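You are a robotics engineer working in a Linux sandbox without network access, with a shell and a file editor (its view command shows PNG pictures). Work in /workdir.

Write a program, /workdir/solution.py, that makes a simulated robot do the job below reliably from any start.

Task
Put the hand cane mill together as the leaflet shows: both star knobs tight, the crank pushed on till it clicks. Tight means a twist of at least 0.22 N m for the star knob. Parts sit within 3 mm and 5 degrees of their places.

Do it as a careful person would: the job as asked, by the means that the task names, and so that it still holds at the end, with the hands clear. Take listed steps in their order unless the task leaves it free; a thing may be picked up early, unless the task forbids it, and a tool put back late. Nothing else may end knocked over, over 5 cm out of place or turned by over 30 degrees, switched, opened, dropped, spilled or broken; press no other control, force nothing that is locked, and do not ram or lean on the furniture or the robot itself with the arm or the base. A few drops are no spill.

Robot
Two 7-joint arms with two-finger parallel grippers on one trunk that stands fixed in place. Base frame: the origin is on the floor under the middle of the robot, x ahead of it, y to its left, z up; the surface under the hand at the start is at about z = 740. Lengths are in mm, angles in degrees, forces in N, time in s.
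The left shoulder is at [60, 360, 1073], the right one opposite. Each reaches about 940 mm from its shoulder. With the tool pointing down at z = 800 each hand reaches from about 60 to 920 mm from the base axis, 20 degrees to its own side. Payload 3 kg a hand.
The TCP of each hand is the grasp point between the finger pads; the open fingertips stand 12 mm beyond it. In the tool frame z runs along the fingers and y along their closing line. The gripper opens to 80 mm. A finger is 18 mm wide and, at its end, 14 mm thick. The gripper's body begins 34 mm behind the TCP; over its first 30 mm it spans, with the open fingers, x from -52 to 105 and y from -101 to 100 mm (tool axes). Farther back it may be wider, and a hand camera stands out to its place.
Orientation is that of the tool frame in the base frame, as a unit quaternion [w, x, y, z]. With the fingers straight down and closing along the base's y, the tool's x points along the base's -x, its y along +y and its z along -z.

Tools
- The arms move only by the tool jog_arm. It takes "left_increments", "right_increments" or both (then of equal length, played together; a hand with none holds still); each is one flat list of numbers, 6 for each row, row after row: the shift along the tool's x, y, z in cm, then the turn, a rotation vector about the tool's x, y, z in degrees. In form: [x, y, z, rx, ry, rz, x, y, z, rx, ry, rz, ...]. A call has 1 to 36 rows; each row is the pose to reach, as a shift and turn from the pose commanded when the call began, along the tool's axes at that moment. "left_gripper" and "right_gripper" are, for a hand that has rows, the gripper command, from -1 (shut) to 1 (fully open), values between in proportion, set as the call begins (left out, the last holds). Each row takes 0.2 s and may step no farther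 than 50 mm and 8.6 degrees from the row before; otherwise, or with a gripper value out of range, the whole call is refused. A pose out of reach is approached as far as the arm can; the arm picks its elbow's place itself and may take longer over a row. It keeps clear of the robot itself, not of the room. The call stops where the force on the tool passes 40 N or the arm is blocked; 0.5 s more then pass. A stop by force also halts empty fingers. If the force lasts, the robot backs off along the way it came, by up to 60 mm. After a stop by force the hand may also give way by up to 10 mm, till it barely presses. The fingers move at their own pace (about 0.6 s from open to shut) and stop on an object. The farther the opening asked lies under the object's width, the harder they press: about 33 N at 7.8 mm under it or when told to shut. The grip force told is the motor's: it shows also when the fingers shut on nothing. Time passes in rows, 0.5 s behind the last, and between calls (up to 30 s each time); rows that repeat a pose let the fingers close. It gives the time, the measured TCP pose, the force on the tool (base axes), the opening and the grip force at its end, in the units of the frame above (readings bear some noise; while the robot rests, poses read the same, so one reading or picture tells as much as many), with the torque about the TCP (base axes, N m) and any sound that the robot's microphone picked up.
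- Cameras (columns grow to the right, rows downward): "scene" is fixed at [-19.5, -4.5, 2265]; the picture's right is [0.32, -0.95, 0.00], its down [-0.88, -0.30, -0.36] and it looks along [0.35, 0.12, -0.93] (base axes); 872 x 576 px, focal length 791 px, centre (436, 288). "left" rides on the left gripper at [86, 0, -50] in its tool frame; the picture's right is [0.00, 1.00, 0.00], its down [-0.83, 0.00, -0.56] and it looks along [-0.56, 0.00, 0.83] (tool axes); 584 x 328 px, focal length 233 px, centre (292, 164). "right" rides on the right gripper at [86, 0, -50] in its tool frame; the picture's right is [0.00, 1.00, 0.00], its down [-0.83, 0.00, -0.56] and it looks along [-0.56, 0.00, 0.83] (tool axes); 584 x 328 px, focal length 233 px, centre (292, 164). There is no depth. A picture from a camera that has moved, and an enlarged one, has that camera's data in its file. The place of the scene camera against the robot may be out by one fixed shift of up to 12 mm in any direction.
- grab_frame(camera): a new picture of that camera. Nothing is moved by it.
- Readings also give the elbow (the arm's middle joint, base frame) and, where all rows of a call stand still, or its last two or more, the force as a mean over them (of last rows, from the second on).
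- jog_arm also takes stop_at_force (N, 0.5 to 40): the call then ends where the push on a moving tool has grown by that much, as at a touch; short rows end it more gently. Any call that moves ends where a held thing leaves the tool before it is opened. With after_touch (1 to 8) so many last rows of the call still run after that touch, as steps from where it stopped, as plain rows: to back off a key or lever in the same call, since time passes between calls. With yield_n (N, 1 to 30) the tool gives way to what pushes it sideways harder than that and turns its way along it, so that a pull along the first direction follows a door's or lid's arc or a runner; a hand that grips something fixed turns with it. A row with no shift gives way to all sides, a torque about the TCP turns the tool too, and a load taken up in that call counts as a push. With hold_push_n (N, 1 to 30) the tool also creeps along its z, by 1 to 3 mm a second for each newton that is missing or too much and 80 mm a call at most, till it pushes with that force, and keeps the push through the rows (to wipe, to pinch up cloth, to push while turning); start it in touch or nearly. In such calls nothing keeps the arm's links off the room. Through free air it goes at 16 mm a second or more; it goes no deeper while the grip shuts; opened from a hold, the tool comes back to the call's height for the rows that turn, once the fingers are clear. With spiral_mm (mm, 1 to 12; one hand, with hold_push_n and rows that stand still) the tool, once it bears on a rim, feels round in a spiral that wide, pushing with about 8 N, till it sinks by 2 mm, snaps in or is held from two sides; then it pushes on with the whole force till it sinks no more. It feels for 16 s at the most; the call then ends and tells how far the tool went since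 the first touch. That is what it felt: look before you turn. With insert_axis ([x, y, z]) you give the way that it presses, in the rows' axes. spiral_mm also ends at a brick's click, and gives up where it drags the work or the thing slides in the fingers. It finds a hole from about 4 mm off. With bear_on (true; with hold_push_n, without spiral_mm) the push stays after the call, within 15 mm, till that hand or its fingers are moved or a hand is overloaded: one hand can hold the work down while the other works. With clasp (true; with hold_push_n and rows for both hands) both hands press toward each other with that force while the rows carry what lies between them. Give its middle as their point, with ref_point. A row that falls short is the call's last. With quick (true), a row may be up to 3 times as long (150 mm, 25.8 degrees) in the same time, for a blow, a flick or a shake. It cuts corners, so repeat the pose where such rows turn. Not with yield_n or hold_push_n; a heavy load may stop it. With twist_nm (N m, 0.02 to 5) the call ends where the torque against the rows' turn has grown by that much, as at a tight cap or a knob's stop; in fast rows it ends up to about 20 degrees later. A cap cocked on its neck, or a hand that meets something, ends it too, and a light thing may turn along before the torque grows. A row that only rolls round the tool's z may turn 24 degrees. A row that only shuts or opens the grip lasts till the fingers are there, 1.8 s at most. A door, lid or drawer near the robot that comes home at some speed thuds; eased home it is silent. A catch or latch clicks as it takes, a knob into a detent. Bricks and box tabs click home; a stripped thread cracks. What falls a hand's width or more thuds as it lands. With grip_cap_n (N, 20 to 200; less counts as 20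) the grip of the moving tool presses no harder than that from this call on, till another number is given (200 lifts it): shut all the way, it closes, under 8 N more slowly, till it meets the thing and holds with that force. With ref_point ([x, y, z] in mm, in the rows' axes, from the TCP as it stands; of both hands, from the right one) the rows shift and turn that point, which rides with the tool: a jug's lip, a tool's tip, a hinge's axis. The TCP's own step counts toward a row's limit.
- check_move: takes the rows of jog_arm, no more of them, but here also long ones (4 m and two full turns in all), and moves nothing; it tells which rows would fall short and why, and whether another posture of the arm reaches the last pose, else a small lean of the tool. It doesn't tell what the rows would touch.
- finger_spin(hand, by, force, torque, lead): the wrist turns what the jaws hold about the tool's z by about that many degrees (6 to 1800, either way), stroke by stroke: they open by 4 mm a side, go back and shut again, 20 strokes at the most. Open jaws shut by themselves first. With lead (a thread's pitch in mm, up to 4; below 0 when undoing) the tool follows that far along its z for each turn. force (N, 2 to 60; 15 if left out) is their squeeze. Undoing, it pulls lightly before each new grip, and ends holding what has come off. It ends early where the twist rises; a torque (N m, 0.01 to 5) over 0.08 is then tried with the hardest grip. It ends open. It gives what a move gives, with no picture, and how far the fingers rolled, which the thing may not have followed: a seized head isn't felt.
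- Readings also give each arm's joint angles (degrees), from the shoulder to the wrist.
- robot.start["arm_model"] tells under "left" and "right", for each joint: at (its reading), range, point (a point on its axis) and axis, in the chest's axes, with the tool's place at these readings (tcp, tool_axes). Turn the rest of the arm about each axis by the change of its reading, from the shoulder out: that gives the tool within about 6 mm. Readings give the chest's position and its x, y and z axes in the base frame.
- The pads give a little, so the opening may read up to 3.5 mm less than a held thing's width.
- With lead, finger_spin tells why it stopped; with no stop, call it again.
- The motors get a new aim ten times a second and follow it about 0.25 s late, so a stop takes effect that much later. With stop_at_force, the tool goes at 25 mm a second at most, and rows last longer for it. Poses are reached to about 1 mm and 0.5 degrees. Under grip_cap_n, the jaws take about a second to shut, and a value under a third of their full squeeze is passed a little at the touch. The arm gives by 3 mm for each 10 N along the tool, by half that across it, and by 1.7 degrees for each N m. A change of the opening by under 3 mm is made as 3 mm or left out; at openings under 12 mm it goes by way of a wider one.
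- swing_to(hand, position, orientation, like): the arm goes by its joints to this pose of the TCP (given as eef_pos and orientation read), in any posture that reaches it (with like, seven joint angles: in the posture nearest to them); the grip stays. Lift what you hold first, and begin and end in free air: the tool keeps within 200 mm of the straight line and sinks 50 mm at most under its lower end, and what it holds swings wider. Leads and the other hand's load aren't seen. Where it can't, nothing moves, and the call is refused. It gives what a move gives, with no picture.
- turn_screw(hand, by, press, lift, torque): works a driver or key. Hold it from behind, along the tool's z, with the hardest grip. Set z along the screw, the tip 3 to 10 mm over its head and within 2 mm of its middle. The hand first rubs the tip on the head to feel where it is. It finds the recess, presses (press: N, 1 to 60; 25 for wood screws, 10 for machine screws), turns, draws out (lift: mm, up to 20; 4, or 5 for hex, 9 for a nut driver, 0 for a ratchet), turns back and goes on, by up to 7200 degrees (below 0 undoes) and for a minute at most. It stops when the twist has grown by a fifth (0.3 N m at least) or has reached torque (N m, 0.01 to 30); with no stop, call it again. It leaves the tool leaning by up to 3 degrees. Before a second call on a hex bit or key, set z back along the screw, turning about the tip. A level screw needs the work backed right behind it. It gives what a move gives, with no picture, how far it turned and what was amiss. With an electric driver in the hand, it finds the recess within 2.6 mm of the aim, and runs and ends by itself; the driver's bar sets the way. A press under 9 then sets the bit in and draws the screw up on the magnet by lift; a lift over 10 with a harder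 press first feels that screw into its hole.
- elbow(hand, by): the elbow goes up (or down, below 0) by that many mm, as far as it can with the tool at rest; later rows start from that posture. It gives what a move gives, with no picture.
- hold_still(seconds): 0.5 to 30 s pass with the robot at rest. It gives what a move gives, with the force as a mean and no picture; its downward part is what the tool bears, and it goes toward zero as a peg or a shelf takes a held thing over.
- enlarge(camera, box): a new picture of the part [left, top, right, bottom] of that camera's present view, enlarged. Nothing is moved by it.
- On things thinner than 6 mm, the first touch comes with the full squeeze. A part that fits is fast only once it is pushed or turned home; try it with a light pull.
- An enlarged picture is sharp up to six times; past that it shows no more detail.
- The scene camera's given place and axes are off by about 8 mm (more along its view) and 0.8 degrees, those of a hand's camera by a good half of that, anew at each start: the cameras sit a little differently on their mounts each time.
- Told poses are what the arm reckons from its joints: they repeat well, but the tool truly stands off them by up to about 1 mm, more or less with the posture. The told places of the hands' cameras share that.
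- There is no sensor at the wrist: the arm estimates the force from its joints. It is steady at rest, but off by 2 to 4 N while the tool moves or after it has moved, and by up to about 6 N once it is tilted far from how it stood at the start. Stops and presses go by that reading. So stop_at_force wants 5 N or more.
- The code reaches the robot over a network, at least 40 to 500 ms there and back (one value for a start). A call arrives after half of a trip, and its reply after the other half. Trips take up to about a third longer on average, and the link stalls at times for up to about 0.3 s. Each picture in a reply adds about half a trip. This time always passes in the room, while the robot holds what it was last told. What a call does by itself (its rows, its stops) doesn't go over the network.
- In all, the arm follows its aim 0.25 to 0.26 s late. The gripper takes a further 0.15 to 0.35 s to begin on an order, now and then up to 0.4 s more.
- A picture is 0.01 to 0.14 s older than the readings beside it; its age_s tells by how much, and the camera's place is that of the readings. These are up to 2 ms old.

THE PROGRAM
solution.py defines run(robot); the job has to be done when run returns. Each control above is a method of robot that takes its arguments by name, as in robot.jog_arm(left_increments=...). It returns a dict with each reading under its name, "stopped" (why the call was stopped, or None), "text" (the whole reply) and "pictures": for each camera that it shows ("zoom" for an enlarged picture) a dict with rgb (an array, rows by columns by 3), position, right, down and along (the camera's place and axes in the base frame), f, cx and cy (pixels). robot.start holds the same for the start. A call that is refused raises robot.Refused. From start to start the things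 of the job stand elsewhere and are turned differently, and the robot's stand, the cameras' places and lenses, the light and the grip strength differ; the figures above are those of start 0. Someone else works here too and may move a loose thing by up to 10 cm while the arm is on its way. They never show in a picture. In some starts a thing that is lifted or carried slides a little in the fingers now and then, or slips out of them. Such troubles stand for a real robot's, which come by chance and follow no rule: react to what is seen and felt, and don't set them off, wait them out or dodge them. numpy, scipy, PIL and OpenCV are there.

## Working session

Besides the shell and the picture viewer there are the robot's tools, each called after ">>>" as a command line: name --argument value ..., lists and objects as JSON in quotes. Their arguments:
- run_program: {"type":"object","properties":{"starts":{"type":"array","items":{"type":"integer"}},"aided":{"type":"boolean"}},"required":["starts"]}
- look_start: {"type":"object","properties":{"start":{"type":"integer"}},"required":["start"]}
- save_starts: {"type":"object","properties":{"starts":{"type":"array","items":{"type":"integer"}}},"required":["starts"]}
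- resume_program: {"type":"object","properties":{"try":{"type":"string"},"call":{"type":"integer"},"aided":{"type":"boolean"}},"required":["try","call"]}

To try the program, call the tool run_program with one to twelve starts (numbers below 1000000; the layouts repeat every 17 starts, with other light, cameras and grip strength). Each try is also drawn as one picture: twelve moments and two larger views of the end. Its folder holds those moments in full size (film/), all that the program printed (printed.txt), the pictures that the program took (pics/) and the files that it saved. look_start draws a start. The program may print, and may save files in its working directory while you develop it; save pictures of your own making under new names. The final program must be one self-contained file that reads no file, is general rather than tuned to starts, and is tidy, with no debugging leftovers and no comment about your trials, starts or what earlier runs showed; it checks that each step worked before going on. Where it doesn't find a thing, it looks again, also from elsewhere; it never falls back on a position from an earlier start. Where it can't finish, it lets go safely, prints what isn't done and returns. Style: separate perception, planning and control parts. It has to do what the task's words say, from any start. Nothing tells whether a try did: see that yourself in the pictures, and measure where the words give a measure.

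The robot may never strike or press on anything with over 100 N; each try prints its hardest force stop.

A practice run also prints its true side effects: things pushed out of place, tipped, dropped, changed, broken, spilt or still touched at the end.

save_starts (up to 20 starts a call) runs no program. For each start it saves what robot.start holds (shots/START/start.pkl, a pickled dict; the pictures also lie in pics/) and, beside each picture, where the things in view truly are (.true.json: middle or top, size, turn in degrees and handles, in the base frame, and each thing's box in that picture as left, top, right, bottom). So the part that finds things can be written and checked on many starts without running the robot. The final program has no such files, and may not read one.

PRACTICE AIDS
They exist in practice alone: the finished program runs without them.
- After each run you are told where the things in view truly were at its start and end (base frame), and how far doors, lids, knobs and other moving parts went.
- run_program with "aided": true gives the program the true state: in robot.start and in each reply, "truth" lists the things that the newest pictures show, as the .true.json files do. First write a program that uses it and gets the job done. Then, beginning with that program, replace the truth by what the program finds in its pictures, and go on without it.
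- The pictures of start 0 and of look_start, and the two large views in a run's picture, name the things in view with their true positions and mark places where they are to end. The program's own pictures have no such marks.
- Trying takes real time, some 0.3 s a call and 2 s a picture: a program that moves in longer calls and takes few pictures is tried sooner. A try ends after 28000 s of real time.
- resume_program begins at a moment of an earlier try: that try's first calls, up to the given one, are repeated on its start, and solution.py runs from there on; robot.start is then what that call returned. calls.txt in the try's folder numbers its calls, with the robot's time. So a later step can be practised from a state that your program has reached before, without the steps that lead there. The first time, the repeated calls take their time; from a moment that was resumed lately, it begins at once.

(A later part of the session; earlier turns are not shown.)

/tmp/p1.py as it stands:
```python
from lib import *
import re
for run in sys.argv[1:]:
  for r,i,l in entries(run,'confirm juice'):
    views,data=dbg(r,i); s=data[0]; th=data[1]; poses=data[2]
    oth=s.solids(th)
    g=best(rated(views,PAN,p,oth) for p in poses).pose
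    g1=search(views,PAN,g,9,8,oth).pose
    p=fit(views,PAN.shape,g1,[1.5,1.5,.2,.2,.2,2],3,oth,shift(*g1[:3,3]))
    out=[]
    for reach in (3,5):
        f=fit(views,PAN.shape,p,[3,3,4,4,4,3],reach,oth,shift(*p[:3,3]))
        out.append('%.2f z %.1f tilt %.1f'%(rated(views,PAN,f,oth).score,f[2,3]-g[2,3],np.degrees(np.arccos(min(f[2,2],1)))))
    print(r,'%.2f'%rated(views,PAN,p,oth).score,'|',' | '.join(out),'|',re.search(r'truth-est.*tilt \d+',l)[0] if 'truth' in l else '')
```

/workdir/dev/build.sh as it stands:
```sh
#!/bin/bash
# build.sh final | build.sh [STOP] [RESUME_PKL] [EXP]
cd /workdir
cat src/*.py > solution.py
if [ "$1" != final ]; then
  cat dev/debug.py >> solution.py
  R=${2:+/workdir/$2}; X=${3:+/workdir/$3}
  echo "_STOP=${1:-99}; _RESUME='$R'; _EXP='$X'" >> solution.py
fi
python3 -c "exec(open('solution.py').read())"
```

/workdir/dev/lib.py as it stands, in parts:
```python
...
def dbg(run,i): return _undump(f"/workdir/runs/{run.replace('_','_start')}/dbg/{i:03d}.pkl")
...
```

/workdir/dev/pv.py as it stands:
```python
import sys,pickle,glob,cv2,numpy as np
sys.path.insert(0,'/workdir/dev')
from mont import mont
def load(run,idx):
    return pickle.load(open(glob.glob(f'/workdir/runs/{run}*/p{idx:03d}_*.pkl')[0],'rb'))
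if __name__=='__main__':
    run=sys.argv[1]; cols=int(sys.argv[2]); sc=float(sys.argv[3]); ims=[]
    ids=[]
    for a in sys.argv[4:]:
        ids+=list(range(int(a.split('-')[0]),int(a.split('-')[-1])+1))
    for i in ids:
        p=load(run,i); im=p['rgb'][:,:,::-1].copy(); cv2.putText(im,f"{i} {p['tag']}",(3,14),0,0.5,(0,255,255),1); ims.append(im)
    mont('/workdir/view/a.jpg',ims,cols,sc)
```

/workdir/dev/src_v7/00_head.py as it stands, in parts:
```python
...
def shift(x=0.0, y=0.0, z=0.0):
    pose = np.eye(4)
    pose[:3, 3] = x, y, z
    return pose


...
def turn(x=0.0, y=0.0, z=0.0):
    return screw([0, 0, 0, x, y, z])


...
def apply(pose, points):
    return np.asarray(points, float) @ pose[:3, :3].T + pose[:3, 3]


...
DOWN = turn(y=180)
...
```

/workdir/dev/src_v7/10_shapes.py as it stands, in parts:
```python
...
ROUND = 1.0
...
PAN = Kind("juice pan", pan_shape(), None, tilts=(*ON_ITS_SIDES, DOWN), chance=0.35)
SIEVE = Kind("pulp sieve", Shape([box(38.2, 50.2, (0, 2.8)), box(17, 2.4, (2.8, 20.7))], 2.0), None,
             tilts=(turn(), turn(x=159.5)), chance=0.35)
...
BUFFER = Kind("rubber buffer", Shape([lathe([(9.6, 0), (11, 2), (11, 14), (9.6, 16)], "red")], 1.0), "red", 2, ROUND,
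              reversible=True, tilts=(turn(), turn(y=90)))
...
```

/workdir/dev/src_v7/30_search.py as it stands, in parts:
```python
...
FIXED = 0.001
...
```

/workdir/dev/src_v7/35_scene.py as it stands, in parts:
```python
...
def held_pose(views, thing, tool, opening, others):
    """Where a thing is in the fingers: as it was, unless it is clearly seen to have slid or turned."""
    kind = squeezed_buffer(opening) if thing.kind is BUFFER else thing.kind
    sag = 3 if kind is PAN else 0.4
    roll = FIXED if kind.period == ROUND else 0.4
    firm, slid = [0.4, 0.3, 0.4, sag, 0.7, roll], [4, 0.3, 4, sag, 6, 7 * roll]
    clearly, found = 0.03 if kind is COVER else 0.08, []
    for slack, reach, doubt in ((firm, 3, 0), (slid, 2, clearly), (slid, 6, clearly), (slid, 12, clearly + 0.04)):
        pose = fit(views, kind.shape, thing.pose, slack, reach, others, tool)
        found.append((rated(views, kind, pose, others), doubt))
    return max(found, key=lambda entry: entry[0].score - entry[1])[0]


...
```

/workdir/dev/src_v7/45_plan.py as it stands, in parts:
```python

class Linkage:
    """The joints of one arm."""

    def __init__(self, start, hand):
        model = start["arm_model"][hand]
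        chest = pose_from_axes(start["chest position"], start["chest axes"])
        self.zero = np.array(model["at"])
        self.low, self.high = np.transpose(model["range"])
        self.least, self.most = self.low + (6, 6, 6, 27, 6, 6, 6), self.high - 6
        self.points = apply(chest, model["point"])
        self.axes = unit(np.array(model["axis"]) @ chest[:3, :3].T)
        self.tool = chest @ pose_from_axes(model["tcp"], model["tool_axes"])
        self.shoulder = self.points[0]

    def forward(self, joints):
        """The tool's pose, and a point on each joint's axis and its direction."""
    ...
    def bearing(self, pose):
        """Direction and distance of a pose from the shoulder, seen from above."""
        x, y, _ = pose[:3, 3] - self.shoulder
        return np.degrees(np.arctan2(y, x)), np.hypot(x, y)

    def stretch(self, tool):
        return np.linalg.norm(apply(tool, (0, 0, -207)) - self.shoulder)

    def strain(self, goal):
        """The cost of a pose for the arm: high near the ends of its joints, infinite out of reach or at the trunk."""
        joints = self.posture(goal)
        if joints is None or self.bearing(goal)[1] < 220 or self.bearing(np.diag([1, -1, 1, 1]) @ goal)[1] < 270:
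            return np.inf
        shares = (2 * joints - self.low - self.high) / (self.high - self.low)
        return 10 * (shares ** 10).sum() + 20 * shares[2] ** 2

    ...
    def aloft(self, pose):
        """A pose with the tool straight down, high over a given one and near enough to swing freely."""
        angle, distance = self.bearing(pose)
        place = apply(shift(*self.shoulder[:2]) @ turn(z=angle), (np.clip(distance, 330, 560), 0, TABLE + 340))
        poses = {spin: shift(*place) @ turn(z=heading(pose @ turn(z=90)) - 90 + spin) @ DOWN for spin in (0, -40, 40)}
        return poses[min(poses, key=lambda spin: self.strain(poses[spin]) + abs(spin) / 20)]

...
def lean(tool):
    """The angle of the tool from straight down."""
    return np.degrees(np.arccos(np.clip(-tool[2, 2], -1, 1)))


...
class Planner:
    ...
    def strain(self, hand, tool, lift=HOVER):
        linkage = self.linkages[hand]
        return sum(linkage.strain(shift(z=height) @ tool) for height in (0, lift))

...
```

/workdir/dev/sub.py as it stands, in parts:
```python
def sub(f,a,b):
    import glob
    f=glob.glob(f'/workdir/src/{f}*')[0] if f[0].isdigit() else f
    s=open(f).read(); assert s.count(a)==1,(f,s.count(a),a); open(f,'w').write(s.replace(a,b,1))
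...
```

```bash
cd /workdir && grep -n -A12 "def confirm" dev/*.py | grep -v final | head -40; sed -i 's/poses=data\[2\]/poses=PAN_SEAT.homes(s)/' /tmp/p1.py; timeout 500 dev/py /tmp/p1.py 049 048 045 041
```

```text
049_59 0.56 | 0.57 z -1.0 tilt 0.6 | 0.57 z -1.8 tilt 4.2 | truth-est [-0.9 -0.0 1.0] tilt 0
049_62 0.60 | 0.61 z 0.6 tilt 1.1 | 0.61 z 0.6 tilt 1.1 | truth-est [1.1 -0.1 0.3] tilt 0
049_63 0.57 | 0.67 z -1.6 tilt 3.1 | 0.67 z -1.6 tilt 3.1 | truth-est [-0.4 -1.9 1.1] tilt 0
049_64 0.64 | 0.67 z 0.2 tilt 1.0 | 0.68 z 0.4 tilt 1.0 | truth-est [0.1 0.1 1.2] tilt 0
049_65 0.67 | 0.70 z 0.7 tilt 0.9 | 0.70 z 0.6 tilt 0.9 | truth-est [0.1 0.7 0.7] tilt 0
049_66 0.59 | 0.60 z 1.4 tilt 2.9 | 0.62 z 1.7 tilt 3.2 | truth-est [-0.5 -0.1 5.1] tilt 4
049_67 0.58 | 0.62 z -1.2 tilt 0.5 | 0.62 z -1.1 tilt 0.6 | truth-est [0.0 -2.5 0.6] tilt 0
049_68 0.58 | 0.61 z 0.2 tilt 1.1 | 0.61 z 0.3 tilt 1.1 | truth-est [-0.6 0.7 0.3] tilt 0
049_69 0.61 | 0.63 z -1.3 tilt 0.6 | 0.62 z -0.4 tilt 1.1 | truth-est [-0.7 0.8 0.9] tilt 0
049_70 0.61 | 0.60 z 1.3 tilt 1.0 | 0.60 z 1.3 tilt 1.0 | truth-est [-0.4 -0.4 0.3] tilt 0
048_57 0.63 | 0.65 z 1.0 tilt 0.6 | 0.65 z 1.0 tilt 0.7 | truth-est [-0.6 0.6 0.6] tilt 0
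048_5796 0.55 | 0.58 z -0.4 tilt 1.4 | 0.58 z -0.4 tilt 1.4 | truth-est [-0.4 0.4 1.2] tilt 0
048_58 0.71 | 0.73 z 0.6 tilt 1.1 | 0.73 z 0.6 tilt 1.1 | truth-est [0.1 0.2 1.2] tilt 0
048_59 0.59 | 0.61 z -0.4 tilt 0.9 | 0.61 z -0.4 tilt 0.9 | truth-est [0.0 0.7 1.0] tilt 0
048_59 0.47 | 0.49 z 1.7 tilt 0.9 | 0.49 z 1.7 tilt 0.9 | truth-est [2.2 -0.2 1.0] tilt 0
048_60 0.59 | 0.62 z 1.2 tilt 0.8 | 0.62 z 1.2 tilt 0.9 | truth-est [-0.3 1.3 0.8] tilt 0
048_61 0.63 | 0.64 z 0.5 tilt 0.4 | 0.64 z 0.4 tilt 0.5 | truth-est [-0.1 0.5 0.8] tilt 0
048_62 0.60 | 0.61 z 1.2 tilt 1.7 | 0.61 z 1.1 tilt 1.6 | truth-est [0.5 0.5 0.2] tilt 0
048_71 0.60 | 0.63 z 1.5 tilt 1.2 | 0.63 z 1.5 tilt 1.2 | truth-est [-0.7 0.7 0.9] tilt 0
048_72 0.57 | 0.58 z 1.5 tilt 0.4 | 0.58 z 1.5 tilt 0.4 | truth-est [-1.3 0.1 0.4] tilt 0
048_73 0.66 | 0.67 z -0.2 tilt 1.1 | 0.67 z -0.1 tilt 1.0 | truth-est [-0.6 0.5 0.5] tilt 0
045_46 0.61 | 0.63 z -0.7 tilt 0.6 | 0.63 z -0.7 tilt 0.6 | truth-est [-0.7 -2.4 0.7] tilt 0
045_47 0.57 | 0.58 z 1.3 tilt 0.8 | 0.58 z 1.3 tilt 0.8 | truth-est [0.2 -0.1 0.5] tilt 0
045_48 0.59 | 0.60 z 0.2 tilt 1.6 | 0.60 z 0.2 tilt 1.6 | truth-est [-0.9 -0.1 1.7] tilt 0
045_49 0.60 | 0.62 z 1.2 tilt 0.7 | 0.62 z 1.2 tilt 0.7 | truth-est [0.3 1.8 0.7] tilt 0
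045_50 0.55 | 0.57 z -1.8 tilt 0.6 | 0.57 z -1.7 tilt 0.6 | truth-est [-1.4 -2.2 1.3] tilt 0
045_51 0.59 | 0.60 z 1.4 tilt 1.3 | 0.60 z 1.4 tilt 1.3 | truth-est [-0.5 1.4 0.9] tilt 0
045_52 0.63 | 0.64 z -0.5 tilt 0.6 | 0.64 z -0.6 tilt 0.6 | truth-est [0.0 1.0 0.7] tilt 0
045_53 0.67 | 0.69 z 0.2 tilt 0.8 | 0.69 z 0.2 tilt 0.8 | truth-est [-0.4 0.5 0.9] tilt 0
045_5796 0.50 | 0.58 z -0.3 tilt 1.2 | 0.58 z -0.3 tilt 1.2 | truth-est [0.8 -0.2 1.0] tilt 0
045_8842 0.64 | 0.66 z 1.1 tilt 0.6 | 0.66 z 1.0 tilt 0.6 | truth-est [-1.0 -0.3 0.7] tilt 0
041_34 0.57 | 0.59 z 0.6 tilt 1.1 | 0.59 z 0.6 tilt 1.1 | truth-est [-0.8 -0.5 0.6] tilt 0
041_36 0.62 | 0.64 z 0.7 tilt 0.9 | 0.64 z 0.7 tilt 0.9 | truth-est [-1.6 -0.5 0.7] tilt 0
041_37 0.62 | 0.62 z 0.1 tilt 0.7 | 0.62 z 0.2 tilt 0.7 | truth-est [-0.3 0.8 1.1] tilt 0
041_38 0.61 | 0.64 z 0.5 tilt 1.3 | 0.64 z 0.5 tilt 1.3 | truth-est [-0.3 -0.1 0.9] tilt 0
041_39 0.61 | 0.65 z 1.1 tilt 1.5 | 0.65 z 1.1 tilt 1.5 | truth-est [-0.4 -0.4 0.7] tilt 0
041_40 0.62 | 0.63 z -0.1 tilt 0.7 | 0.63 z -0.0 tilt 0.7 | truth-est [0.5 0.5 0.7] tilt 0
041_41 0.70 | 0.71 z 0.2 tilt 0.6 | 0.71 z 0.2 tilt 0.6 | truth-est [0.3 1.4 0.7] tilt 0
041_42 0.58 | 0.61 z -1.0 tilt 0.6 | 0.61 z -1.0 tilt 0.6 | truth-est [-1.4 1.4 1.1] tilt 0
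041_42 0.47 | 0.49 z -0.9 tilt 0.9 | 0.48 z 1.6 tilt 0.8 | truth-est [-1.4 1.4 1.1] tilt 0
041_42 0.55 | 0.57 z 2.8 tilt 0.7 | 0.57 z 2.9 tilt 0.7 | truth-est [-1.6 -0.9 1.1] tilt 0
041_43 0.72 | 0.72 z 0.6 tilt 0.5 | 0.72 z 0.6 tilt 0.5 | truth-est [0.2 -0.1 1.2] tilt 0
041_45 0.61 | 0.63 z 0.5 tilt 0.7 | 0.63 z 0.6 tilt 0.7 | truth-est [-0.1 -1.7 0.7] tilt 0
041_45 0.52 | 0.52 z 2.4 tilt 0.8 | 0.52 z 2.5 tilt 0.8 | truth-est [-1.6 -0.1 0.7] tilt 0
```

```bash
cd /workdir && cat > /tmp/p2.py <<'EOF'
from lib import *
from PIL import Image
ims=[]
for i in (7,8,11):
    views,data=dbg('049_66',i)
    ims.append(np.hstack([views[0].rgb,views[-1].rgb]))
Image.fromarray(np.vstack(ims)).save('/tmp/pan66.png')
EOF
dev/py /tmp/p2.py
```

```text
(no output)
```

View /tmp/pan66.png

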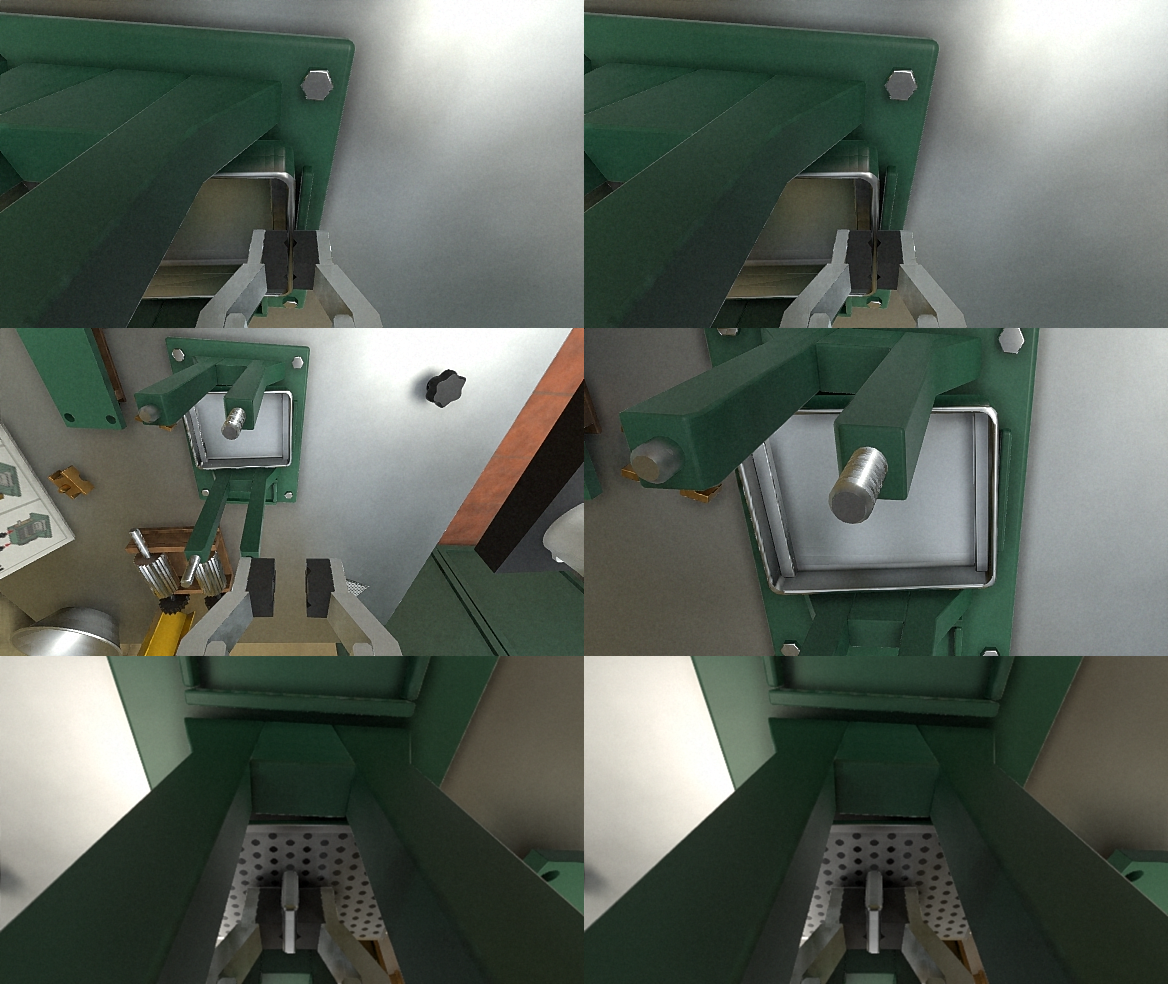

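```bash
cd /workdir && grep -h "^held juice" runs/04[1589]_*/log.txt | awk '{gsub(/[][]/,""); if ($9>0.6||$9<-0.6||$6>1.5||$6<-1.5) print}' ; grep -h "^held juice" runs/04[1589]_*/log.txt | wc -l; grep -h "^held" runs/04[1589]_*/log.txt | sed -E 's/^held (.{6}) /\1|/' | awk -F'|' '{k=$1; s=$2; gsub(/[][]/,"",s); split(s,a," "); if (a[7]>0.9||a[7]<-0.9) print k, s}' | sort | head -50
```

```text
held juice  0.53 -3.4 0.1 0.8 -0.8 -0.6 -0.8 truth-est -0.1 -2.5 0.8 tilt 0 <5>
held juice  0.57 -4.8 -0.1 2.3 0.6 -0.1 0.5 truth-est -1.2 -1.7 1.3 tilt 0 <6>
held juice  0.56 -5.5 -0.1 2.7 0.2 -0.0 0.3 truth-est 0.3 -2.0 1.7 tilt 1 <5>
held juice  0.55 -1.9 -0.2 0.3 0.6 -1.9 1.4 truth-est 0.5 -2.3 0.9 tilt 1 <7>
held juice  0.56 -4.7 0.1 2.2 0.7 -0.2 0.5 truth-est -0.1 -2.2 1.7 tilt 1 <5>
held juice  0.63 -1.1 -0.0 1.8 -2.0 -0.1 -2.8 truth-est -0.3 -0.4 0.8 tilt 1 <10>
held juice  0.54 -4.6 -0.0 2.3 0.6 -0.1 0.6 truth-est -1.4 -1.6 1.5 tilt 0 <5>
held juice  0.55 -1.4 -0.1 -0.2 1.6 -1.5 2.4 truth-est -2.0 -0.5 0.2 tilt 1 <7>
held juice  0.62 -2.8 -0.1 0.8 0.2 0.3 2.0 truth-est 0.3 0.2 0.9 tilt 0 <6>
held juice  0.50 -2.3 -0.1 -0.0 -0.1 -0.8 0.8 truth-est 0.8 -1.3 0.9 tilt 0 <7>
held juice  0.55 -4.8 0.1 3.0 0.6 -0.2 0.4 truth-est -0.6 -2.0 3.1 tilt 1 <7>
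held juice  0.62 -0.1 -0.4 -0.8 -0.1 -0.4 1.4 truth-est 0.6 0.6 1.6 tilt 1 <12>
held juice  0.53 -4.2 0.0 2.4 0.4 -0.6 0.7 truth-est -0.4 -2.2 1.6 tilt 0 <5>
held juice  0.42 2.9 -0.0 0.7 0.7 -5.7 2.4 truth-est -1.7 3.8 -9.8 tilt 4 <5>
held juice  0.54 -3.5 -0.0 -0.5 1.0 -0.2 0.8 truth-est -0.9 -1.9 1.4 tilt 0 <14>
held juice  0.59 -4.1 -0.0 1.8 -0.1 -0.4 0.0 truth-est 0.3 -1.3 1.8 tilt 1 <5>
held juice  0.53 -3.7 -0.0 0.4 -0.2 -0.8 1.1 truth-est -0.3 -1.0 1.0 tilt 0 <5>
held juice  0.59 -2.8 0.0 1.5 0.4 -0.1 1.2 truth-est -0.3 -1.4 0.8 tilt 1 <6>
held juice  0.51 -4.8 -0.2 2.5 0.3 -0.1 0.8 truth-est -0.8 -2.1 1.5 tilt 0 <5>
held juice  0.56 -1.5 0.0 0.7 1.3 0.4 2.6 truth-est -1.1 0.4 -0.5 tilt 0 <6>
held juice  0.60 -3.8 -0.3 1.2 0.1 -0.9 0.9 truth-est -0.8 -1.9 1.9 tilt 0 <7>
held juice  0.60 0.2 -0.2 -0.4 0.8 0.7 1.5 truth-est 0.5 -1.5 -0.3 tilt 0 <8>
held juice  0.52 -3.5 0.1 2.8 -0.1 0.1 0.2 truth-est -0.5 -1.1 0.6 tilt 1 <5>
held juice  0.55 -0.3 -0.1 3.6 -1.7 2.2 2.8 truth-est -1.1 2.0 -0.8 tilt 3 <6>
129
gear c 0.76 -0.0 0.1 1.1 -0.1 -0.6 -2.3 truth-est 0.2 0.4 0.9 tilt 0 <79>
juice  0.42 2.9 -0.0 0.7 0.7 -5.7 2.4 truth-est -1.7 3.8 -9.8 tilt 4 <5>
juice  0.53 -3.7 -0.0 0.4 -0.2 -0.8 1.1 truth-est -0.3 -1.0 1.0 tilt 0 <5>
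juice  0.55 -0.3 -0.1 3.6 -1.7 2.2 2.8 truth-est -1.1 2.0 -0.8 tilt 3 <6>
juice  0.55 -1.4 -0.1 -0.2 1.6 -1.5 2.4 truth-est -2.0 -0.5 0.2 tilt 1 <7>
juice  0.55 -1.9 -0.2 0.3 0.6 -1.9 1.4 truth-est 0.5 -2.3 0.9 tilt 1 <7>
juice  0.56 -1.5 0.0 0.7 1.3 0.4 2.6 truth-est -1.1 0.4 -0.5 tilt 0 <6>
juice  0.59 -2.8 0.0 1.5 0.4 -0.1 1.2 truth-est -0.3 -1.4 0.8 tilt 1 <6>
juice  0.60 0.2 -0.2 -0.4 0.8 0.7 1.5 truth-est 0.5 -1.5 -0.3 tilt 0 <8>
juice  0.62 -0.1 -0.4 -0.8 -0.1 -0.4 1.4 truth-est 0.6 0.6 1.6 tilt 1 <12>
juice  0.62 -2.8 -0.1 0.8 0.2 0.3 2.0 truth-est 0.3 0.2 0.9 tilt 0 <6>
juice  0.63 -1.1 -0.0 1.8 -2.0 -0.1 -2.8 truth-est -0.3 -0.4 0.8 tilt 1 <10>
pulp s 0.40 2.5 0.2 0.7 -0.0 -3.7 1.8 truth-est 0.2 -3.3 -2.3 tilt 6 <15>
pulp s 0.45 0.6 -0.1 -2.2 0.1 -0.4 -1.3 truth-est -0.2 1.8 0.9 tilt 0 <16>
pulp s 0.52 0.7 -0.1 -1.0 0.0 0.1 1.9 truth-est 0.5 -0.6 -0.1 tilt 0 <17>
pulp s 0.55 1.2 0.1 -0.3 0.0 0.5 -1.2 truth-est -0.5 -1.4 0.6 tilt 0 <14>
pulp s 0.67 -2.7 0.2 3.3 -0.2 -1.0 -1.7 truth-est -0.1 0.1 1.2 tilt 5 <16>
star k 0.63 -1.0 -0.0 1.1 0.2 0.1 -9.5 truth-est 0.1 0.3 1.1 tilt 0 <72>
star k 0.66 -0.0 0.0 0.8 0.1 0.1 -8.1 truth-est -0.1 1.0 0.4 tilt 1 <78>
star k 0.71 -0.6 0.1 1.6 0.0 0.0 -5.2 truth-est -0.1 0.8 0.2 tilt 0 <77>
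```

```bash
cd /workdir && for f in runs/04[589]_*/log.txt; do if grep -qE "^held juice .... ?\[-[345]\.|^held juice  [0-9.]+ \[-[345]\." $f; then echo $f; grep -E "^(inspect|held|confirm) juice" $f | cut -c1-110; fi; done | head -60; grep -n -B2 -A8 "PAN" src/40_steps.py | sed -n 1,70p
```

```text
runs/045_start48/log.txt
inspect juice   0.52 [-6.1 3.8 0.0 0.0 -0.0 0.5] truth-est [1.5 2.8 0.3] tilt 0 <6>
held juice  0.55 [-4.8 0.1 3.0 0.6 -0.2 0.4] truth-est [-0.6 -2.0 3.1] tilt 1 <7>
inspect juice   0.51 [0.3 -1.0 -0.0 0.0 0.0 -0.8] truth-est [-0.0 -0.1 2.8] tilt 4 <9>
held juice  0.59 [-0.3 0.1 -0.2 0.4 -1.0 -0.2] truth-est [0.1 1.3 1.3] tilt 3 <10>
held juice  0.56 [-0.1 -0.0 -0.2 -0.4 -0.3 -0.1] truth-est [0.7 1.6 2.0] tilt 2 <11>
held juice  0.62 [-0.1 -0.4 -0.8 -0.1 -0.4 1.4] truth-est [0.6 0.6 1.6] tilt 1 <12>
confirm juice  True 0.59 vis 0.79 [0.4 -1.5 -0.1 -0.1 -0.0 1.5] truth-est [-0.9 -0.1 1.7] tilt 0 <13>
runs/045_start49/log.txt
inspect juice   0.60 [-3.1 1.2 -0.0 0.0 0.0 -0.2] truth-est [-1.2 0.0 0.3] tilt 0 <4>
held juice  0.53 [-4.2 0.0 2.4 0.4 -0.6 0.7] truth-est [-0.4 -2.2 1.6] tilt 0 <5>
held juice  0.54 [0.0 0.0 0.0 -0.0 0.1 0.1] truth-est [-0.5 -1.9 1.8] tilt 1 <6>
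held juice  0.54 [0.1 0.2 0.0 0.8 0.1 0.0] truth-est [0.1 -1.3 1.7] tilt 1 <7>
confirm juice  True 0.60 vis 0.74 [-2.1 -0.1 0.1 -0.0 -0.1 0.9] truth-est [0.3 1.8 0.7] tilt 0 <8>
runs/048_start57/log.txt
inspect juice   0.61 [-1.2 0.8 -0.0 0.0 0.0 -0.4] truth-est [0.3 -0.6 0.3] tilt 0 <4>
held juice  0.42 [2.9 -0.0 0.7 0.7 -5.7 2.4] truth-est [-1.7 3.8 -9.8] tilt 4 <5>
held juice  0.42 [0.1 0.0 0.0 -0.4 0.1 -0.0] truth-est [-3.2 1.0 -9.7] tilt 4 <6>
inspect juice   0.46 [-0.7 -0.2 -0.0 -0.0 0.0 1.8] truth-est [0.7 0.0 0.3] tilt 0 <8>
held juice  0.51 [-0.6 0.0 -0.4 -0.4 0.7 -0.6] truth-est [0.2 -2.2 -0.4] tilt 1 <9>
held juice  0.49 [-0.0 0.2 -0.1 -0.2 0.1 -0.0] truth-est [-0.1 -2.2 -0.4] tilt 1 <10>
held juice  0.48 [-0.1 0.1 -0.1 -0.5 0.0 -0.0] truth-est [-0.2 -1.8 0.6] tilt 0 <11>
inspect juice   0.58 [-0.2 -0.2 0.0 0.0 0.0 0.1] truth-est [-0.4 0.2 3.4] tilt 0 <13>
held juice  0.54 [-3.5 -0.0 -0.5 1.0 -0.2 0.8] truth-est [-0.9 -1.9 1.4] tilt 0 <14>
held juice  0.56 [0.1 -0.0 0.0 -0.1 -0.1 0.1] truth-est [-0.8 -1.8 1.9] tilt 1 <15>
held juice  0.56 [-0.1 0.0 -0.1 0.3 -0.0 0.1] truth-est [-0.9 -1.5 1.3] tilt 1 <16>
confirm juice  True 0.63 vis 0.71 [-2.7 0.1 0.0 -0.0 0.0 0.9] truth-est [-0.6 0.6 0.6] tilt 0 <17>
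runs/048_start58/log.txt
inspect juice   0.53 [-2.0 -1.7 -0.0 0.0 -0.0 0.1] truth-est [2.6 1.5 0.3] tilt 0 <4>
held juice  0.59 [-4.1 -0.0 1.8 -0.1 -0.4 0.0] truth-est [0.3 -1.3 1.8] tilt 1 <5>
held juice  0.57 [-0.1 -0.1 -0.1 -0.5 -0.1 0.4] truth-est [0.7 -1.5 1.4] tilt 1 <6>
held juice  0.58 [-0.1 0.0 -0.2 0.1 -0.3 0.2] truth-est [0.4 -1.1 1.6] tilt 0 <7>
confirm juice  True 0.71 vis 0.80 [-1.3 -0.2 -0.0 0.0 -0.0 1.0] truth-est [0.1 0.2 1.2] tilt 0 <8>
runs/048_start60/log.txt
inspect juice   0.56 [-2.6 -6.5 -0.0 0.0 0.0 -0.3] truth-est [-0.9 1.7 0.3] tilt 0 <4>
held juice  0.53 [-3.7 -0.0 0.4 -0.2 -0.8 1.1] truth-est [-0.3 -1.0 1.0] tilt 0 <5>
held juice  0.53 [0.0 -0.1 0.1 -0.3 0.1 0.0] truth-est [-0.2 -0.9 1.4] tilt 1 <6>
held juice  0.55 [0.0 -0.0 0.1 0.1 0.1 -0.1] truth-est [-0.4 -0.2 0.4] tilt 1 <7>
confirm juice  True 0.59 vis 0.74 [-0.8 -0.5 0.1 -0.1 -0.0 1.1] truth-est [-0.3 1.3 0.8] tilt 0 <8>
runs/048_start71/log.txt
inspect juice   0.56 [-3.5 0.5 -0.0 0.0 0.0 0.1] truth-est [-2.2 -0.9 0.3] tilt 0 <4>
held juice  0.51 [-4.8 -0.2 2.5 0.3 -0.1 0.8] truth-est [-0.8 -2.1 1.5] tilt 0 <5>
held juice  0.45 [0.1 0.0 0.0 -0.2 0.2 0.1] truth-est [-0.1 -2.3 1.8] tilt 1 <6>
held juice  0.47 [0.0 0.0 -0.0 -0.4 0.0 0.1] truth-est [-0.8 -2.5 2.9] tilt 1 <7>
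confirm juice  True 0.60 vis 0.72 [-2.1 -0.5 0.0 -0.0 0.0 0.7] truth-est [-0.7 0.7 0.9] tilt 0 <8>
runs/049_start64/log.txt
inspect juice   0.48 [-9.0 0.5 -0.0 0.0 -0.0 -0.1] truth-est [0.4 2.3 0.3] tilt 0 <5>
held juice  0.47 [-0.3 0.2 -0.0 -0.7 0.6 -0.3] truth-est [0.7 1.6 0.8] tilt 1 <6>
held juice  0.60 [-3.8 -0.3 1.2 0.1 -0.9 0.9] truth-est [-0.8 -1.9 1.9] tilt 0 <7>
held juice  0.56 [0.0 -0.1 0.0 0.4 -0.1 0.1] truth-est [-0.7 -1.4 1.4] tilt 0 <8>
confirm juice  True 0.64 vis 0.74 [-1.3 -0.4 -0.0 0.1 -0.1 1.0] truth-est [0.1 0.1 1.2] tilt 0 <9>
runs/049_start65/log.txt
inspect juice   0.55 [-2.1 3.1 -0.0 -0.0 0.0 0.4] truth-est [1.9 1.9 0.3] tilt 0 <5>
held juice  0.59 [-4.0 0.2 1.3 -0.3 -1.0 -0.1] truth-est [1.5 -2.3 1.1] tilt 1 <6>
held juice  0.58 [-0.2 0.1 -0.2 -0.2 0.2 -0.1] truth-est [1.1 -3.1 1.0] tilt 1 <7>
held juice  0.60 [0.2 -0.2 -0.4 0.8 0.7 1.5] truth-est [0.5 -1.5 -0.3] tilt 0 <8>
confirm juice  True 0.67 vis 0.76 [-0.6 -1.3 0.1 -0.0 -0.1 1.2] truth-est [0.1 0.7 0.7] tilt 0 <9>
runs/049_start66/log.txt
inspect juice   0.55 [-2.4 1.9 -0.0 0.0 0.0 -0.0] truth-est [-1.8 0.3 0.3] tilt 0 <4>
held juice  0.52 [-3.5 0.1 2.8 -0.1 0.1 0.2] truth-est [-0.5 -1.1 0.6] tilt 1 <5>
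67-ABOVE_ALL = STUD_TOP + 22
68-THREAD_TOP = 172.6
69:PAN_SEAT = lowered(PAN, shift(z=PLATE) @ turn(z=90), (ABOVE_ALL, 24, PLATE - 1))
70-LEAFLET_STEPS = [
71:    [PAN_SEAT],
72:    [lowered(SIEVE, shift(z=PAN_LEDGE), (ABOVE_ALL, 30, PAN_LEDGE - 1), base=PAN)],
73-    in_slots(LOW_BLOCK, LOWER_AXIS - 18, POST_TOP + 4, 80),
74-    [lowered(SHORT_ROLLER, shift(z=LOWER_AXIS), (ABOVE_ALL + 20, LOWER_AXIS + 28, LOWER_AXIS - 1))],
75-    in_slots(TALL_BLOCK, LOWER_AXIS, POST_TOP + 4, 30),
76-    [lowered(LONG_ROLLER, shift(z=UPPER_AXIS), (ABOVE_ALL + 20, UPPER_AXIS + 28, UPPER_AXIS - 1))],
77-    in_slots(PINNED_BLOCK, UPPER_AXIS, POST_TOP + 4, 22),
78-    in_slots(BUFFER, UPPER_AXIS + 18, UPPER_AXIS + 35, 6),
79-    [lowered(BRIDGE, shift(z=POST_TOP) @ turn(z=90), (ABOVE_ALL, STUD_TOP + 4, POST_TOP - 1))],
80-    [lowered(KNOB, shift(side * STUD, side * UPRIGHT, POST_TOP + 10), (ABOVE_ALL, STUD_TOP + 4, THREAD_TOP - 1.5))
--
141-# The grips with which a part can be put into its seat.
142-FITTING_GRIPS = {
143:    PAN: from_above(2.5, (0, 53.75, 26.5), [0, 180]),
144-    SIEVE: from_above(4.8, (0, 0, 17.5), [0], (4.3, 2, 6.6)),
145-    LOW_BLOCK: from_above(25, (0, 0, 20.8), [90], (-10, 10)),
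146-    TALL_BLOCK: from_above(25, (0, 0, 50), [90], (-10, 10)),
147-    PINNED_BLOCK: from_above(25, (0, 0, 20.8), [90], (-8, 8)),
148-    SHORT_ROLLER: from_above(43.6, (0, 4, 3), [-90]),
149-    LONG_ROLLER: from_above(43.6, (0, 4, 3), [-90]),
150-    BUFFER: from_above(22, (0, 0, 18), [0]),
151-    BRIDGE: from_above(58, (0, 0, 13.5), [0]),
--
157-# Further grips, with which a part can be moved to a better place on the table.
158-MOVING_GRIPS = {
159:    PAN: pan_moving_grips(),
160-    SIEVE: all_round(4.8, [(0, 0, 14)], [0]) + all_round(76.4, itertools.product([0], (-40, -20, 20, 40), [1.4]), [90]),
161-    LOW_BLOCK: block_moving_grips(17.8),
162-    TALL_BLOCK: block_moving_grips(49),
163-    PINNED_BLOCK: block_moving_grips(17.8) + all_round(8, [(0, 0, 27)], range(0, 180, 30), 4),
164-    SHORT_ROLLER: roller_moving_grips(),
165-    LONG_ROLLER: roller_moving_grips(),
166-    BUFFER: all_round(22, [(0, 0, 11)], [0]),
167-    BRIDGE: (all_round(58, [(0, 0, 10.5)], [0])
```

```bash
cd /workdir && cat > /tmp/e2.py <<'EOF'
from sub import *
sub('35','''    roll = FIXED if kind.period == ROUND else 0.4
''','''    roll = FIXED if thing.kind in (PAN, SIEVE, BUFFER) else 0.4
''')
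sub('45','''        self.shoulder = self.points[0]
''','''        self.shoulder = self.points[0]
        self.side = np.sign(self.shoulder[1])
''')
sub('45','''    def stretch(self, tool):
        return np.linalg.norm(apply(tool, (0, 0, -207)) - self.shoulder)
''','''    def stretch(self, tool):
        return np.linalg.norm((tool @ WRIST)[:3, 3] - self.shoulder)

    def is_cramped(self, tool):
        """Whether the hand is too near its own shoulder, or it or the wrist too near the other one."""
        mirrored = np.diag([1, -1, 1, 1]) @ tool
        return self.bearing(tool)[1] < 220 or min(self.bearing(mirrored)[1], self.bearing(mirrored @ WRIST)[1]) < 270
''')
sub('45','''        if joints is None or self.bearing(goal)[1] < 220 or self.bearing(np.diag([1, -1, 1, 1]) @ goal)[1] < 270:
''','''        if joints is None or self.is_cramped(goal):
''')
sub('45','''        angle, distance = self.bearing(pose)
        place = apply(shift(*self.shoulder[:2]) @ turn(z=angle), (np.clip''','''        angle, distance = self.bearing(pose)
        angle = self.side * max(self.side * angle, -55)
        place = apply(shift(*self.shoulder[:2]) @ turn(z=angle), (np.clip''')
sub('45','''class Linkage:''','''WRIST = shift(z=-207)


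class Linkage:''')
EOF
dev/py /tmp/e2.py; cat src/60_arm.py
```

```text
# =============================================================================
# Control
# =============================================================================

TOUCH = 8.0
SHUT = 0.4


class Arm:
    """One arm with its gripper and camera. It keeps track of its pose and of what it holds."""

    def __init__(self, robot, hand):
        self.robot = robot
        self.hand = hand
        self.linkage = Linkage(robot.start, hand)
        self.camera = Camera(robot, hand)
        self.reply = robot.start
        self.pose = self.measured
        self.lens = inverse(self.pose) @ View(robot.start["pictures"][hand]).told
        self.held = None
        self.within = np.eye(4)
        outward = np.sign(self.linkage.shoulder[1])
        self.rest = shift(*self.linkage.shoulder + (40, 330 * outward, 60)) @ turn(z=60 * outward) @ DOWN
        high_eye = shift(500, 120 + 180 * outward, TABLE + 700) @ turn(y=-15) @ turn(z=90) @ DOWN
        self.lookout = high_eye @ inverse(self.lens)

    def reading(self, name):
        return np.array(self.reply[f"{self.hand}_{name}"])

    @property
    def measured(self):
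        pose = shift(*self.reading("eef_pos"))
        pose[:3, :3] = Rotation.from_quat(np.roll(self.reading("orientation"), -1)).as_matrix()
        return pose

    @property
    def joints(self):
        return self.reading("joint angles")

    @property
    def opening(self):
        return round(float(self.reading("grip_width")), 1)

    @property
    def solids(self):
        return [self.linkage.solid(self.joints), (hand_shape(round(self.opening)), self.pose)]

    def call(self, control, **arguments):
        try:
            self.reply = getattr(self.robot, control)(**arguments)
        except self.robot.Refused as refusal:
            raise Setback(f"the {self.hand} arm refused a move: {refusal}") from refusal
        self.pose = self.measured
        if self.held:
            self.held.pose = self.pose @ self.within
            if self.opening <= SHUT:
                thing, self.held = self.held, None
                raise Mislaid(thing, "slipped out of the fingers")
        return self.reply["stopped"] or ""

    def heard(self, *sounds):
        return any(sound in (self.reply.get("heard") or "") for sound in sounds)

    def is_at(self, pose, distance, angle):
        return np.less(apart(self.pose, pose), (distance, angle)).all()

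    def jog(self, poses, stride=40.0, opening=None, **options):
        """Takes the tool through some poses and tells why it was stopped, if it was."""
        rows = []
        for start, end in zip([self.pose, *poses], poses):
            count = int(max(np.divide(apart(start, end), (stride, 8)))) + 1
            rows += [blend(start, end, (k + 1) / count) for k in range(count)]
        if opening is not None:
            options[f"{self.hand}_gripper"] = opening / 40 - 1
        batch = list(itertools.takewhile(lambda row: apart(self.pose, row)[1] < 170, rows[:36]))
        increments = np.array([unscrew(inverse(self.pose) @ row) for row in batch]) * [0.1, 0.1, 0.1, 1, 1, 1]
        stopped = self.call("jog_arm", **{f"{self.hand}_increments": increments.ravel().tolist()}, **options)
        if stopped or len(batch) == len(rows) or not self.is_at(batch[-1], 30, 6):
            return stopped
        return self.jog(rows[len(batch):], stride * 1.1, **options)

    def move(self, poses, stride=40.0, opening=None):
        """A move through free air."""
        stopped = self.jog(poses, stride, opening)
        if stopped or not self.is_at(poses[-1], 6, 3):
            raise Setback(f"the {self.hand} hand did not arrive: {stopped or 'out of reach'}")

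    def feel(self, poses, stride=5.0, force=TOUCH):
        """A slow move that ends at a touch. Tells how far short of its end it stayed."""
        stopped = self.jog(poses, stride, stop_at_force=force)
        short = apart(self.pose, poses[-1])[0]
        return short if stopped or short > 5 else 0.0

    def aim(self, pose, axis):
        """Brings the held part to a pose, most exactly across the axis along which it is to go on."""
        self.feel([pose @ inverse(self.within)] * 2)
        for _ in range(4):
            error = (pose - self.held.pose)[:3, 3]
            error -= axis * (error @ axis)
            if np.linalg.norm(error) < 0.45:
                return
            self.feel([shift(*error) @ self.pose])

    def slide(self, point, axis, stride, force=TOUCH):
        """Moves the held part along an axis till it is level with a point. Tells how much of the way is left."""
        self.feel([shift(*axis * self.way_left(point, axis)) @ self.pose], stride, force)
        return self.way_left(point, axis)

    def way_left(self, point, axis):
        return (point - self.held.pose[:3, 3]) @ axis

    def spiral(self, axis, radius):
        """Feels round for the opening on whose rim the held part bears."""
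        self.jog([self.pose] * 3, hold_push_n=TOUCH, spiral_mm=radius, insert_axis=(axis @ self.pose[:3, :3]).tolist())

    def swing(self, pose):
        """A move by the joints high over the table, which leaves the arm in an easy posture.
        Where the robot finds no such way, the hand first goes a part of it on an arc."""
        orientation = np.roll(Rotation.from_matrix(pose[:3, :3]).as_quat(), 1)
        for _ in range(8):
            try:
                return self.call("swing_to", hand=self.hand, position=pose[:3, 3].tolist(),
                                 orientation=orientation.tolist(), like=self.linkage.posture(pose).tolist())
            except Setback:
                self.move(self.linkage.way_across(self.joints, self.pose, pose)[:10])
                self.raise_elbow()

    def raise_elbow(self):
        if abs(self.joints[2]) > 25:
            self.call("elbow", hand=self.hand, by=300)

    def grasp(self, thing, grip):
        """Shuts the fingers and tells whether they hold something of the expected width."""
        soft = thing.kind is BUFFER
        self.jog([self.pose], opening=0, grip_cap_n=20 if soft else 200)
        if max(grip.width - grip.play - (10 if soft else 4.5), SHUT) < self.opening < grip.width + grip.play + 3:
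            x, _, z = (inverse(self.pose) @ thing.pose @ grip.pose)[:3, 3]
            self.held, self.within = thing, shift(x, 0, z) @ inverse(grip.pose)
        return self.held is not None

    def lift(self):
        self.move([shift(z=height) @ self.pose for height in (6, HOVER)], 15)

    def spin(self, twist):
        """Turns a knob down its thread. Tells why that was stopped, if it was."""
        self.held = None
        return self.call("finger_spin", hand=self.hand, by=1800, force=15, torque=twist, lead=PITCH)

    def release(self, opening):
        self.held = None
        self.jog([self.pose], opening=opening)

    def look(self, spot=None, radius=None):
        """A view of the hand's camera and, where that helps, an enlarged one round a spot."""
        view = self.camera.view()
        self.pose = view.told @ inverse(self.lens)
        if self.held:
            self.held.pose = self.pose @ self.within
        view.blockers = [(fingers_shape(self.opening), self.pose)]
        close = view if spot is None else self.camera.close_up(view, spot, radius)
        return [view] if close is view else [view, close]
```

```bash
cd /workdir && cat > /tmp/e3.py <<'EOF'
from sub import *
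sub('60','''        outward = np.sign(self.linkage.shoulder[1])
''','''        outward = self.linkage.side
''')
EOF
dev/py /tmp/e3.py; ls shots | head -3; cat > /tmp/a1.py <<'EOF'
from lib import *
import pickle
st=pickle.load(open('shots/1001/start.pkl','rb'))
rng=np.random.default_rng(0)
for hand in ('left','right'):
    L=Linkage(st,hand); bad=0; worst=0
    for k in range(300):
        p=shift(rng.uniform(250,900),rng.uniform(-700,700),800)@turn(z=rng.uniform(0,360))@DOWN@turn(y=rng.uniform(-60,60))
        s=L.strain(L.aloft(p)); bad+=np.isinf(s); worst=max(worst,s)
    print(hand,L.shoulder,L.side,bad,worst)
L=Linkage(st,'right')
t=shift(320,300,760)@DOWN
print(L.strain(t), [L.is_cramped(shift(320,300,760)@turn(z=a)@DOWN@turn(y=55)) for a in range(0,360,45)])
EOF
dev/py /tmp/a1.py; head -12 src/45_plan.py; tail -5 src/40_steps.py
```

```text
0
1
10
left [  60.07  360.09 1072.9 ] 1.0 0 2.5008060352069106
right [  59.93 -359.91 1072.9 ] -1.0 0 2.588920022096326
inf [np.True_, np.True_, np.True_, np.True_, np.True_, np.True_, np.True_, np.True_]


WRIST = shift(z=-207)


class Linkage:
    """The joints of one arm."""

    def __init__(self, start, hand):
        model = start["arm_model"][hand]
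        chest = pose_from_axes(start["chest position"], start["chest axes"])
        self.zero = np.array(model["at"])
    COVER: (all_round(72, itertools.product([0], [0], (133, 10, 72)), [0, 180])
            + all_round(32, itertools.product([0], (-30, 30), (133, 10, 72)), [90, -90], 2)
            + all_round(2, itertools.product([9], (-35, 35), (110, 25, 72)), [0, 180], 6)),
    CRANK: all_round(7, [(55, -20, 0)], [0, 180]) + all_round(22.8, [(88.7, -42, 0)], [90, -90], 3),
}
```

```bash
cd /workdir && cat > /tmp/a2.py <<'EOF'
from lib import *
import pickle,glob,re
st=pickle.load(open('shots/1001/start.pkl','rb'))
Ls={h[0]:Linkage(st,h) for h in ('left','right')}
rows=[]
for f in sorted(glob.glob('runs/04[1-9]_*/log.txt')):
    for l in open(f):
        m=re.match(r'\s+\d+ \d+s ([lr]) .*\[(-?[\d.]+) (-?[\d.]+) (-?[\d.]+)\] F .* q \[([^]]*)\]',l)
        if not m: continue
        L=Ls[m[1]]; p=np.array([float(m[k]) for k in (2,3,4)])
        other=L.shoulder*(1,-1,1)
        if np.linalg.norm((p-other)[:2])>480 and 'other arm' not in l: continue
        t=L.forward(np.array(m[5].split(),float))[0]
        w=(t@WRIST)[:3,3]-t[:3,3]+p
        rows.append((round(np.linalg.norm((w-other)[:2])),round(np.linalg.norm((p-other)[:2])),round(p[2]),round(lean(t)),'other arm' in l,f[5:-8],m[1]))
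rows.sort()
for r in rows[:25]: print(r)
print([r for r in rows if r[4]])
EOF
dev/py /tmp/a2.py
```

```text
(172, 319, 1029, 50, True, '049_start67', 'r')
(210, 298, 1042, 56, True, '049_start67', 'r')
(212, 299, 1040, 57, True, '049_start67', 'r')
(215, 298, 1040, 57, True, '049_start67', 'r')
(249, 282, 1030, 26, False, '049_start67', 'r')
(260, 260, 1081, 0, True, '049_start67', 'r')
(261, 260, 1029, 0, True, '046_start47', 'r')
(271, 274, 821, 1, False, '045_start50', 'r')
(272, 273, 756, 1, False, '045_start50', 'r')
(272, 273, 756, 1, False, '045_start50', 'r')
(273, 275, 756, 1, False, '049_start69', 'r')
(273, 275, 801, 1, False, '049_start69', 'r')
(274, 275, 756, 0, False, '049_start67', 'r')
(274, 275, 756, 1, False, '049_start69', 'r')
(274, 277, 860, 1, False, '049_start67', 'r')
(275, 273, 801, 0, False, '045_start50', 'r')
(275, 275, 756, 1, False, '049_start67', 'r')
(275, 275, 801, 0, False, '045_start52', 'r')
(275, 275, 801, 0, False, '049_start69', 'r')
(275, 275, 819, 1, False, '049_start67', 'r')
(275, 275, 821, 1, False, '049_start69', 'r')
(276, 275, 757, 0, False, '045_start52', 'r')
(276, 275, 801, 1, False, '045_start52', 'r')
(276, 275, 802, 0, False, '049_start67', 'r')
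(276, 276, 757, 0, False, '045_start52', 'r')
[(172, 319, 1029, 50, True, '049_start67', 'r'), (210, 298, 1042, 56, True, '049_start67', 'r'), (212, 299, 1040, 57, True, '049_start67', 'r'), (215, 298, 1040, 57, True, '049_start67', 'r'), (260, 260, 1081, 0, True, '049_start67', 'r'), (261, 260, 1029, 0, True, '046_start47', 'r')]
```

```bash
cd /workdir && rm -rf dev/src_v8 && cp -r src dev/src_v8 && bash dev/build.sh && awk 'length>120' src/*.py | head; df -h /workdir | tail -1
```

```text
/dev/vda        252G   20G   62G  25% /
```

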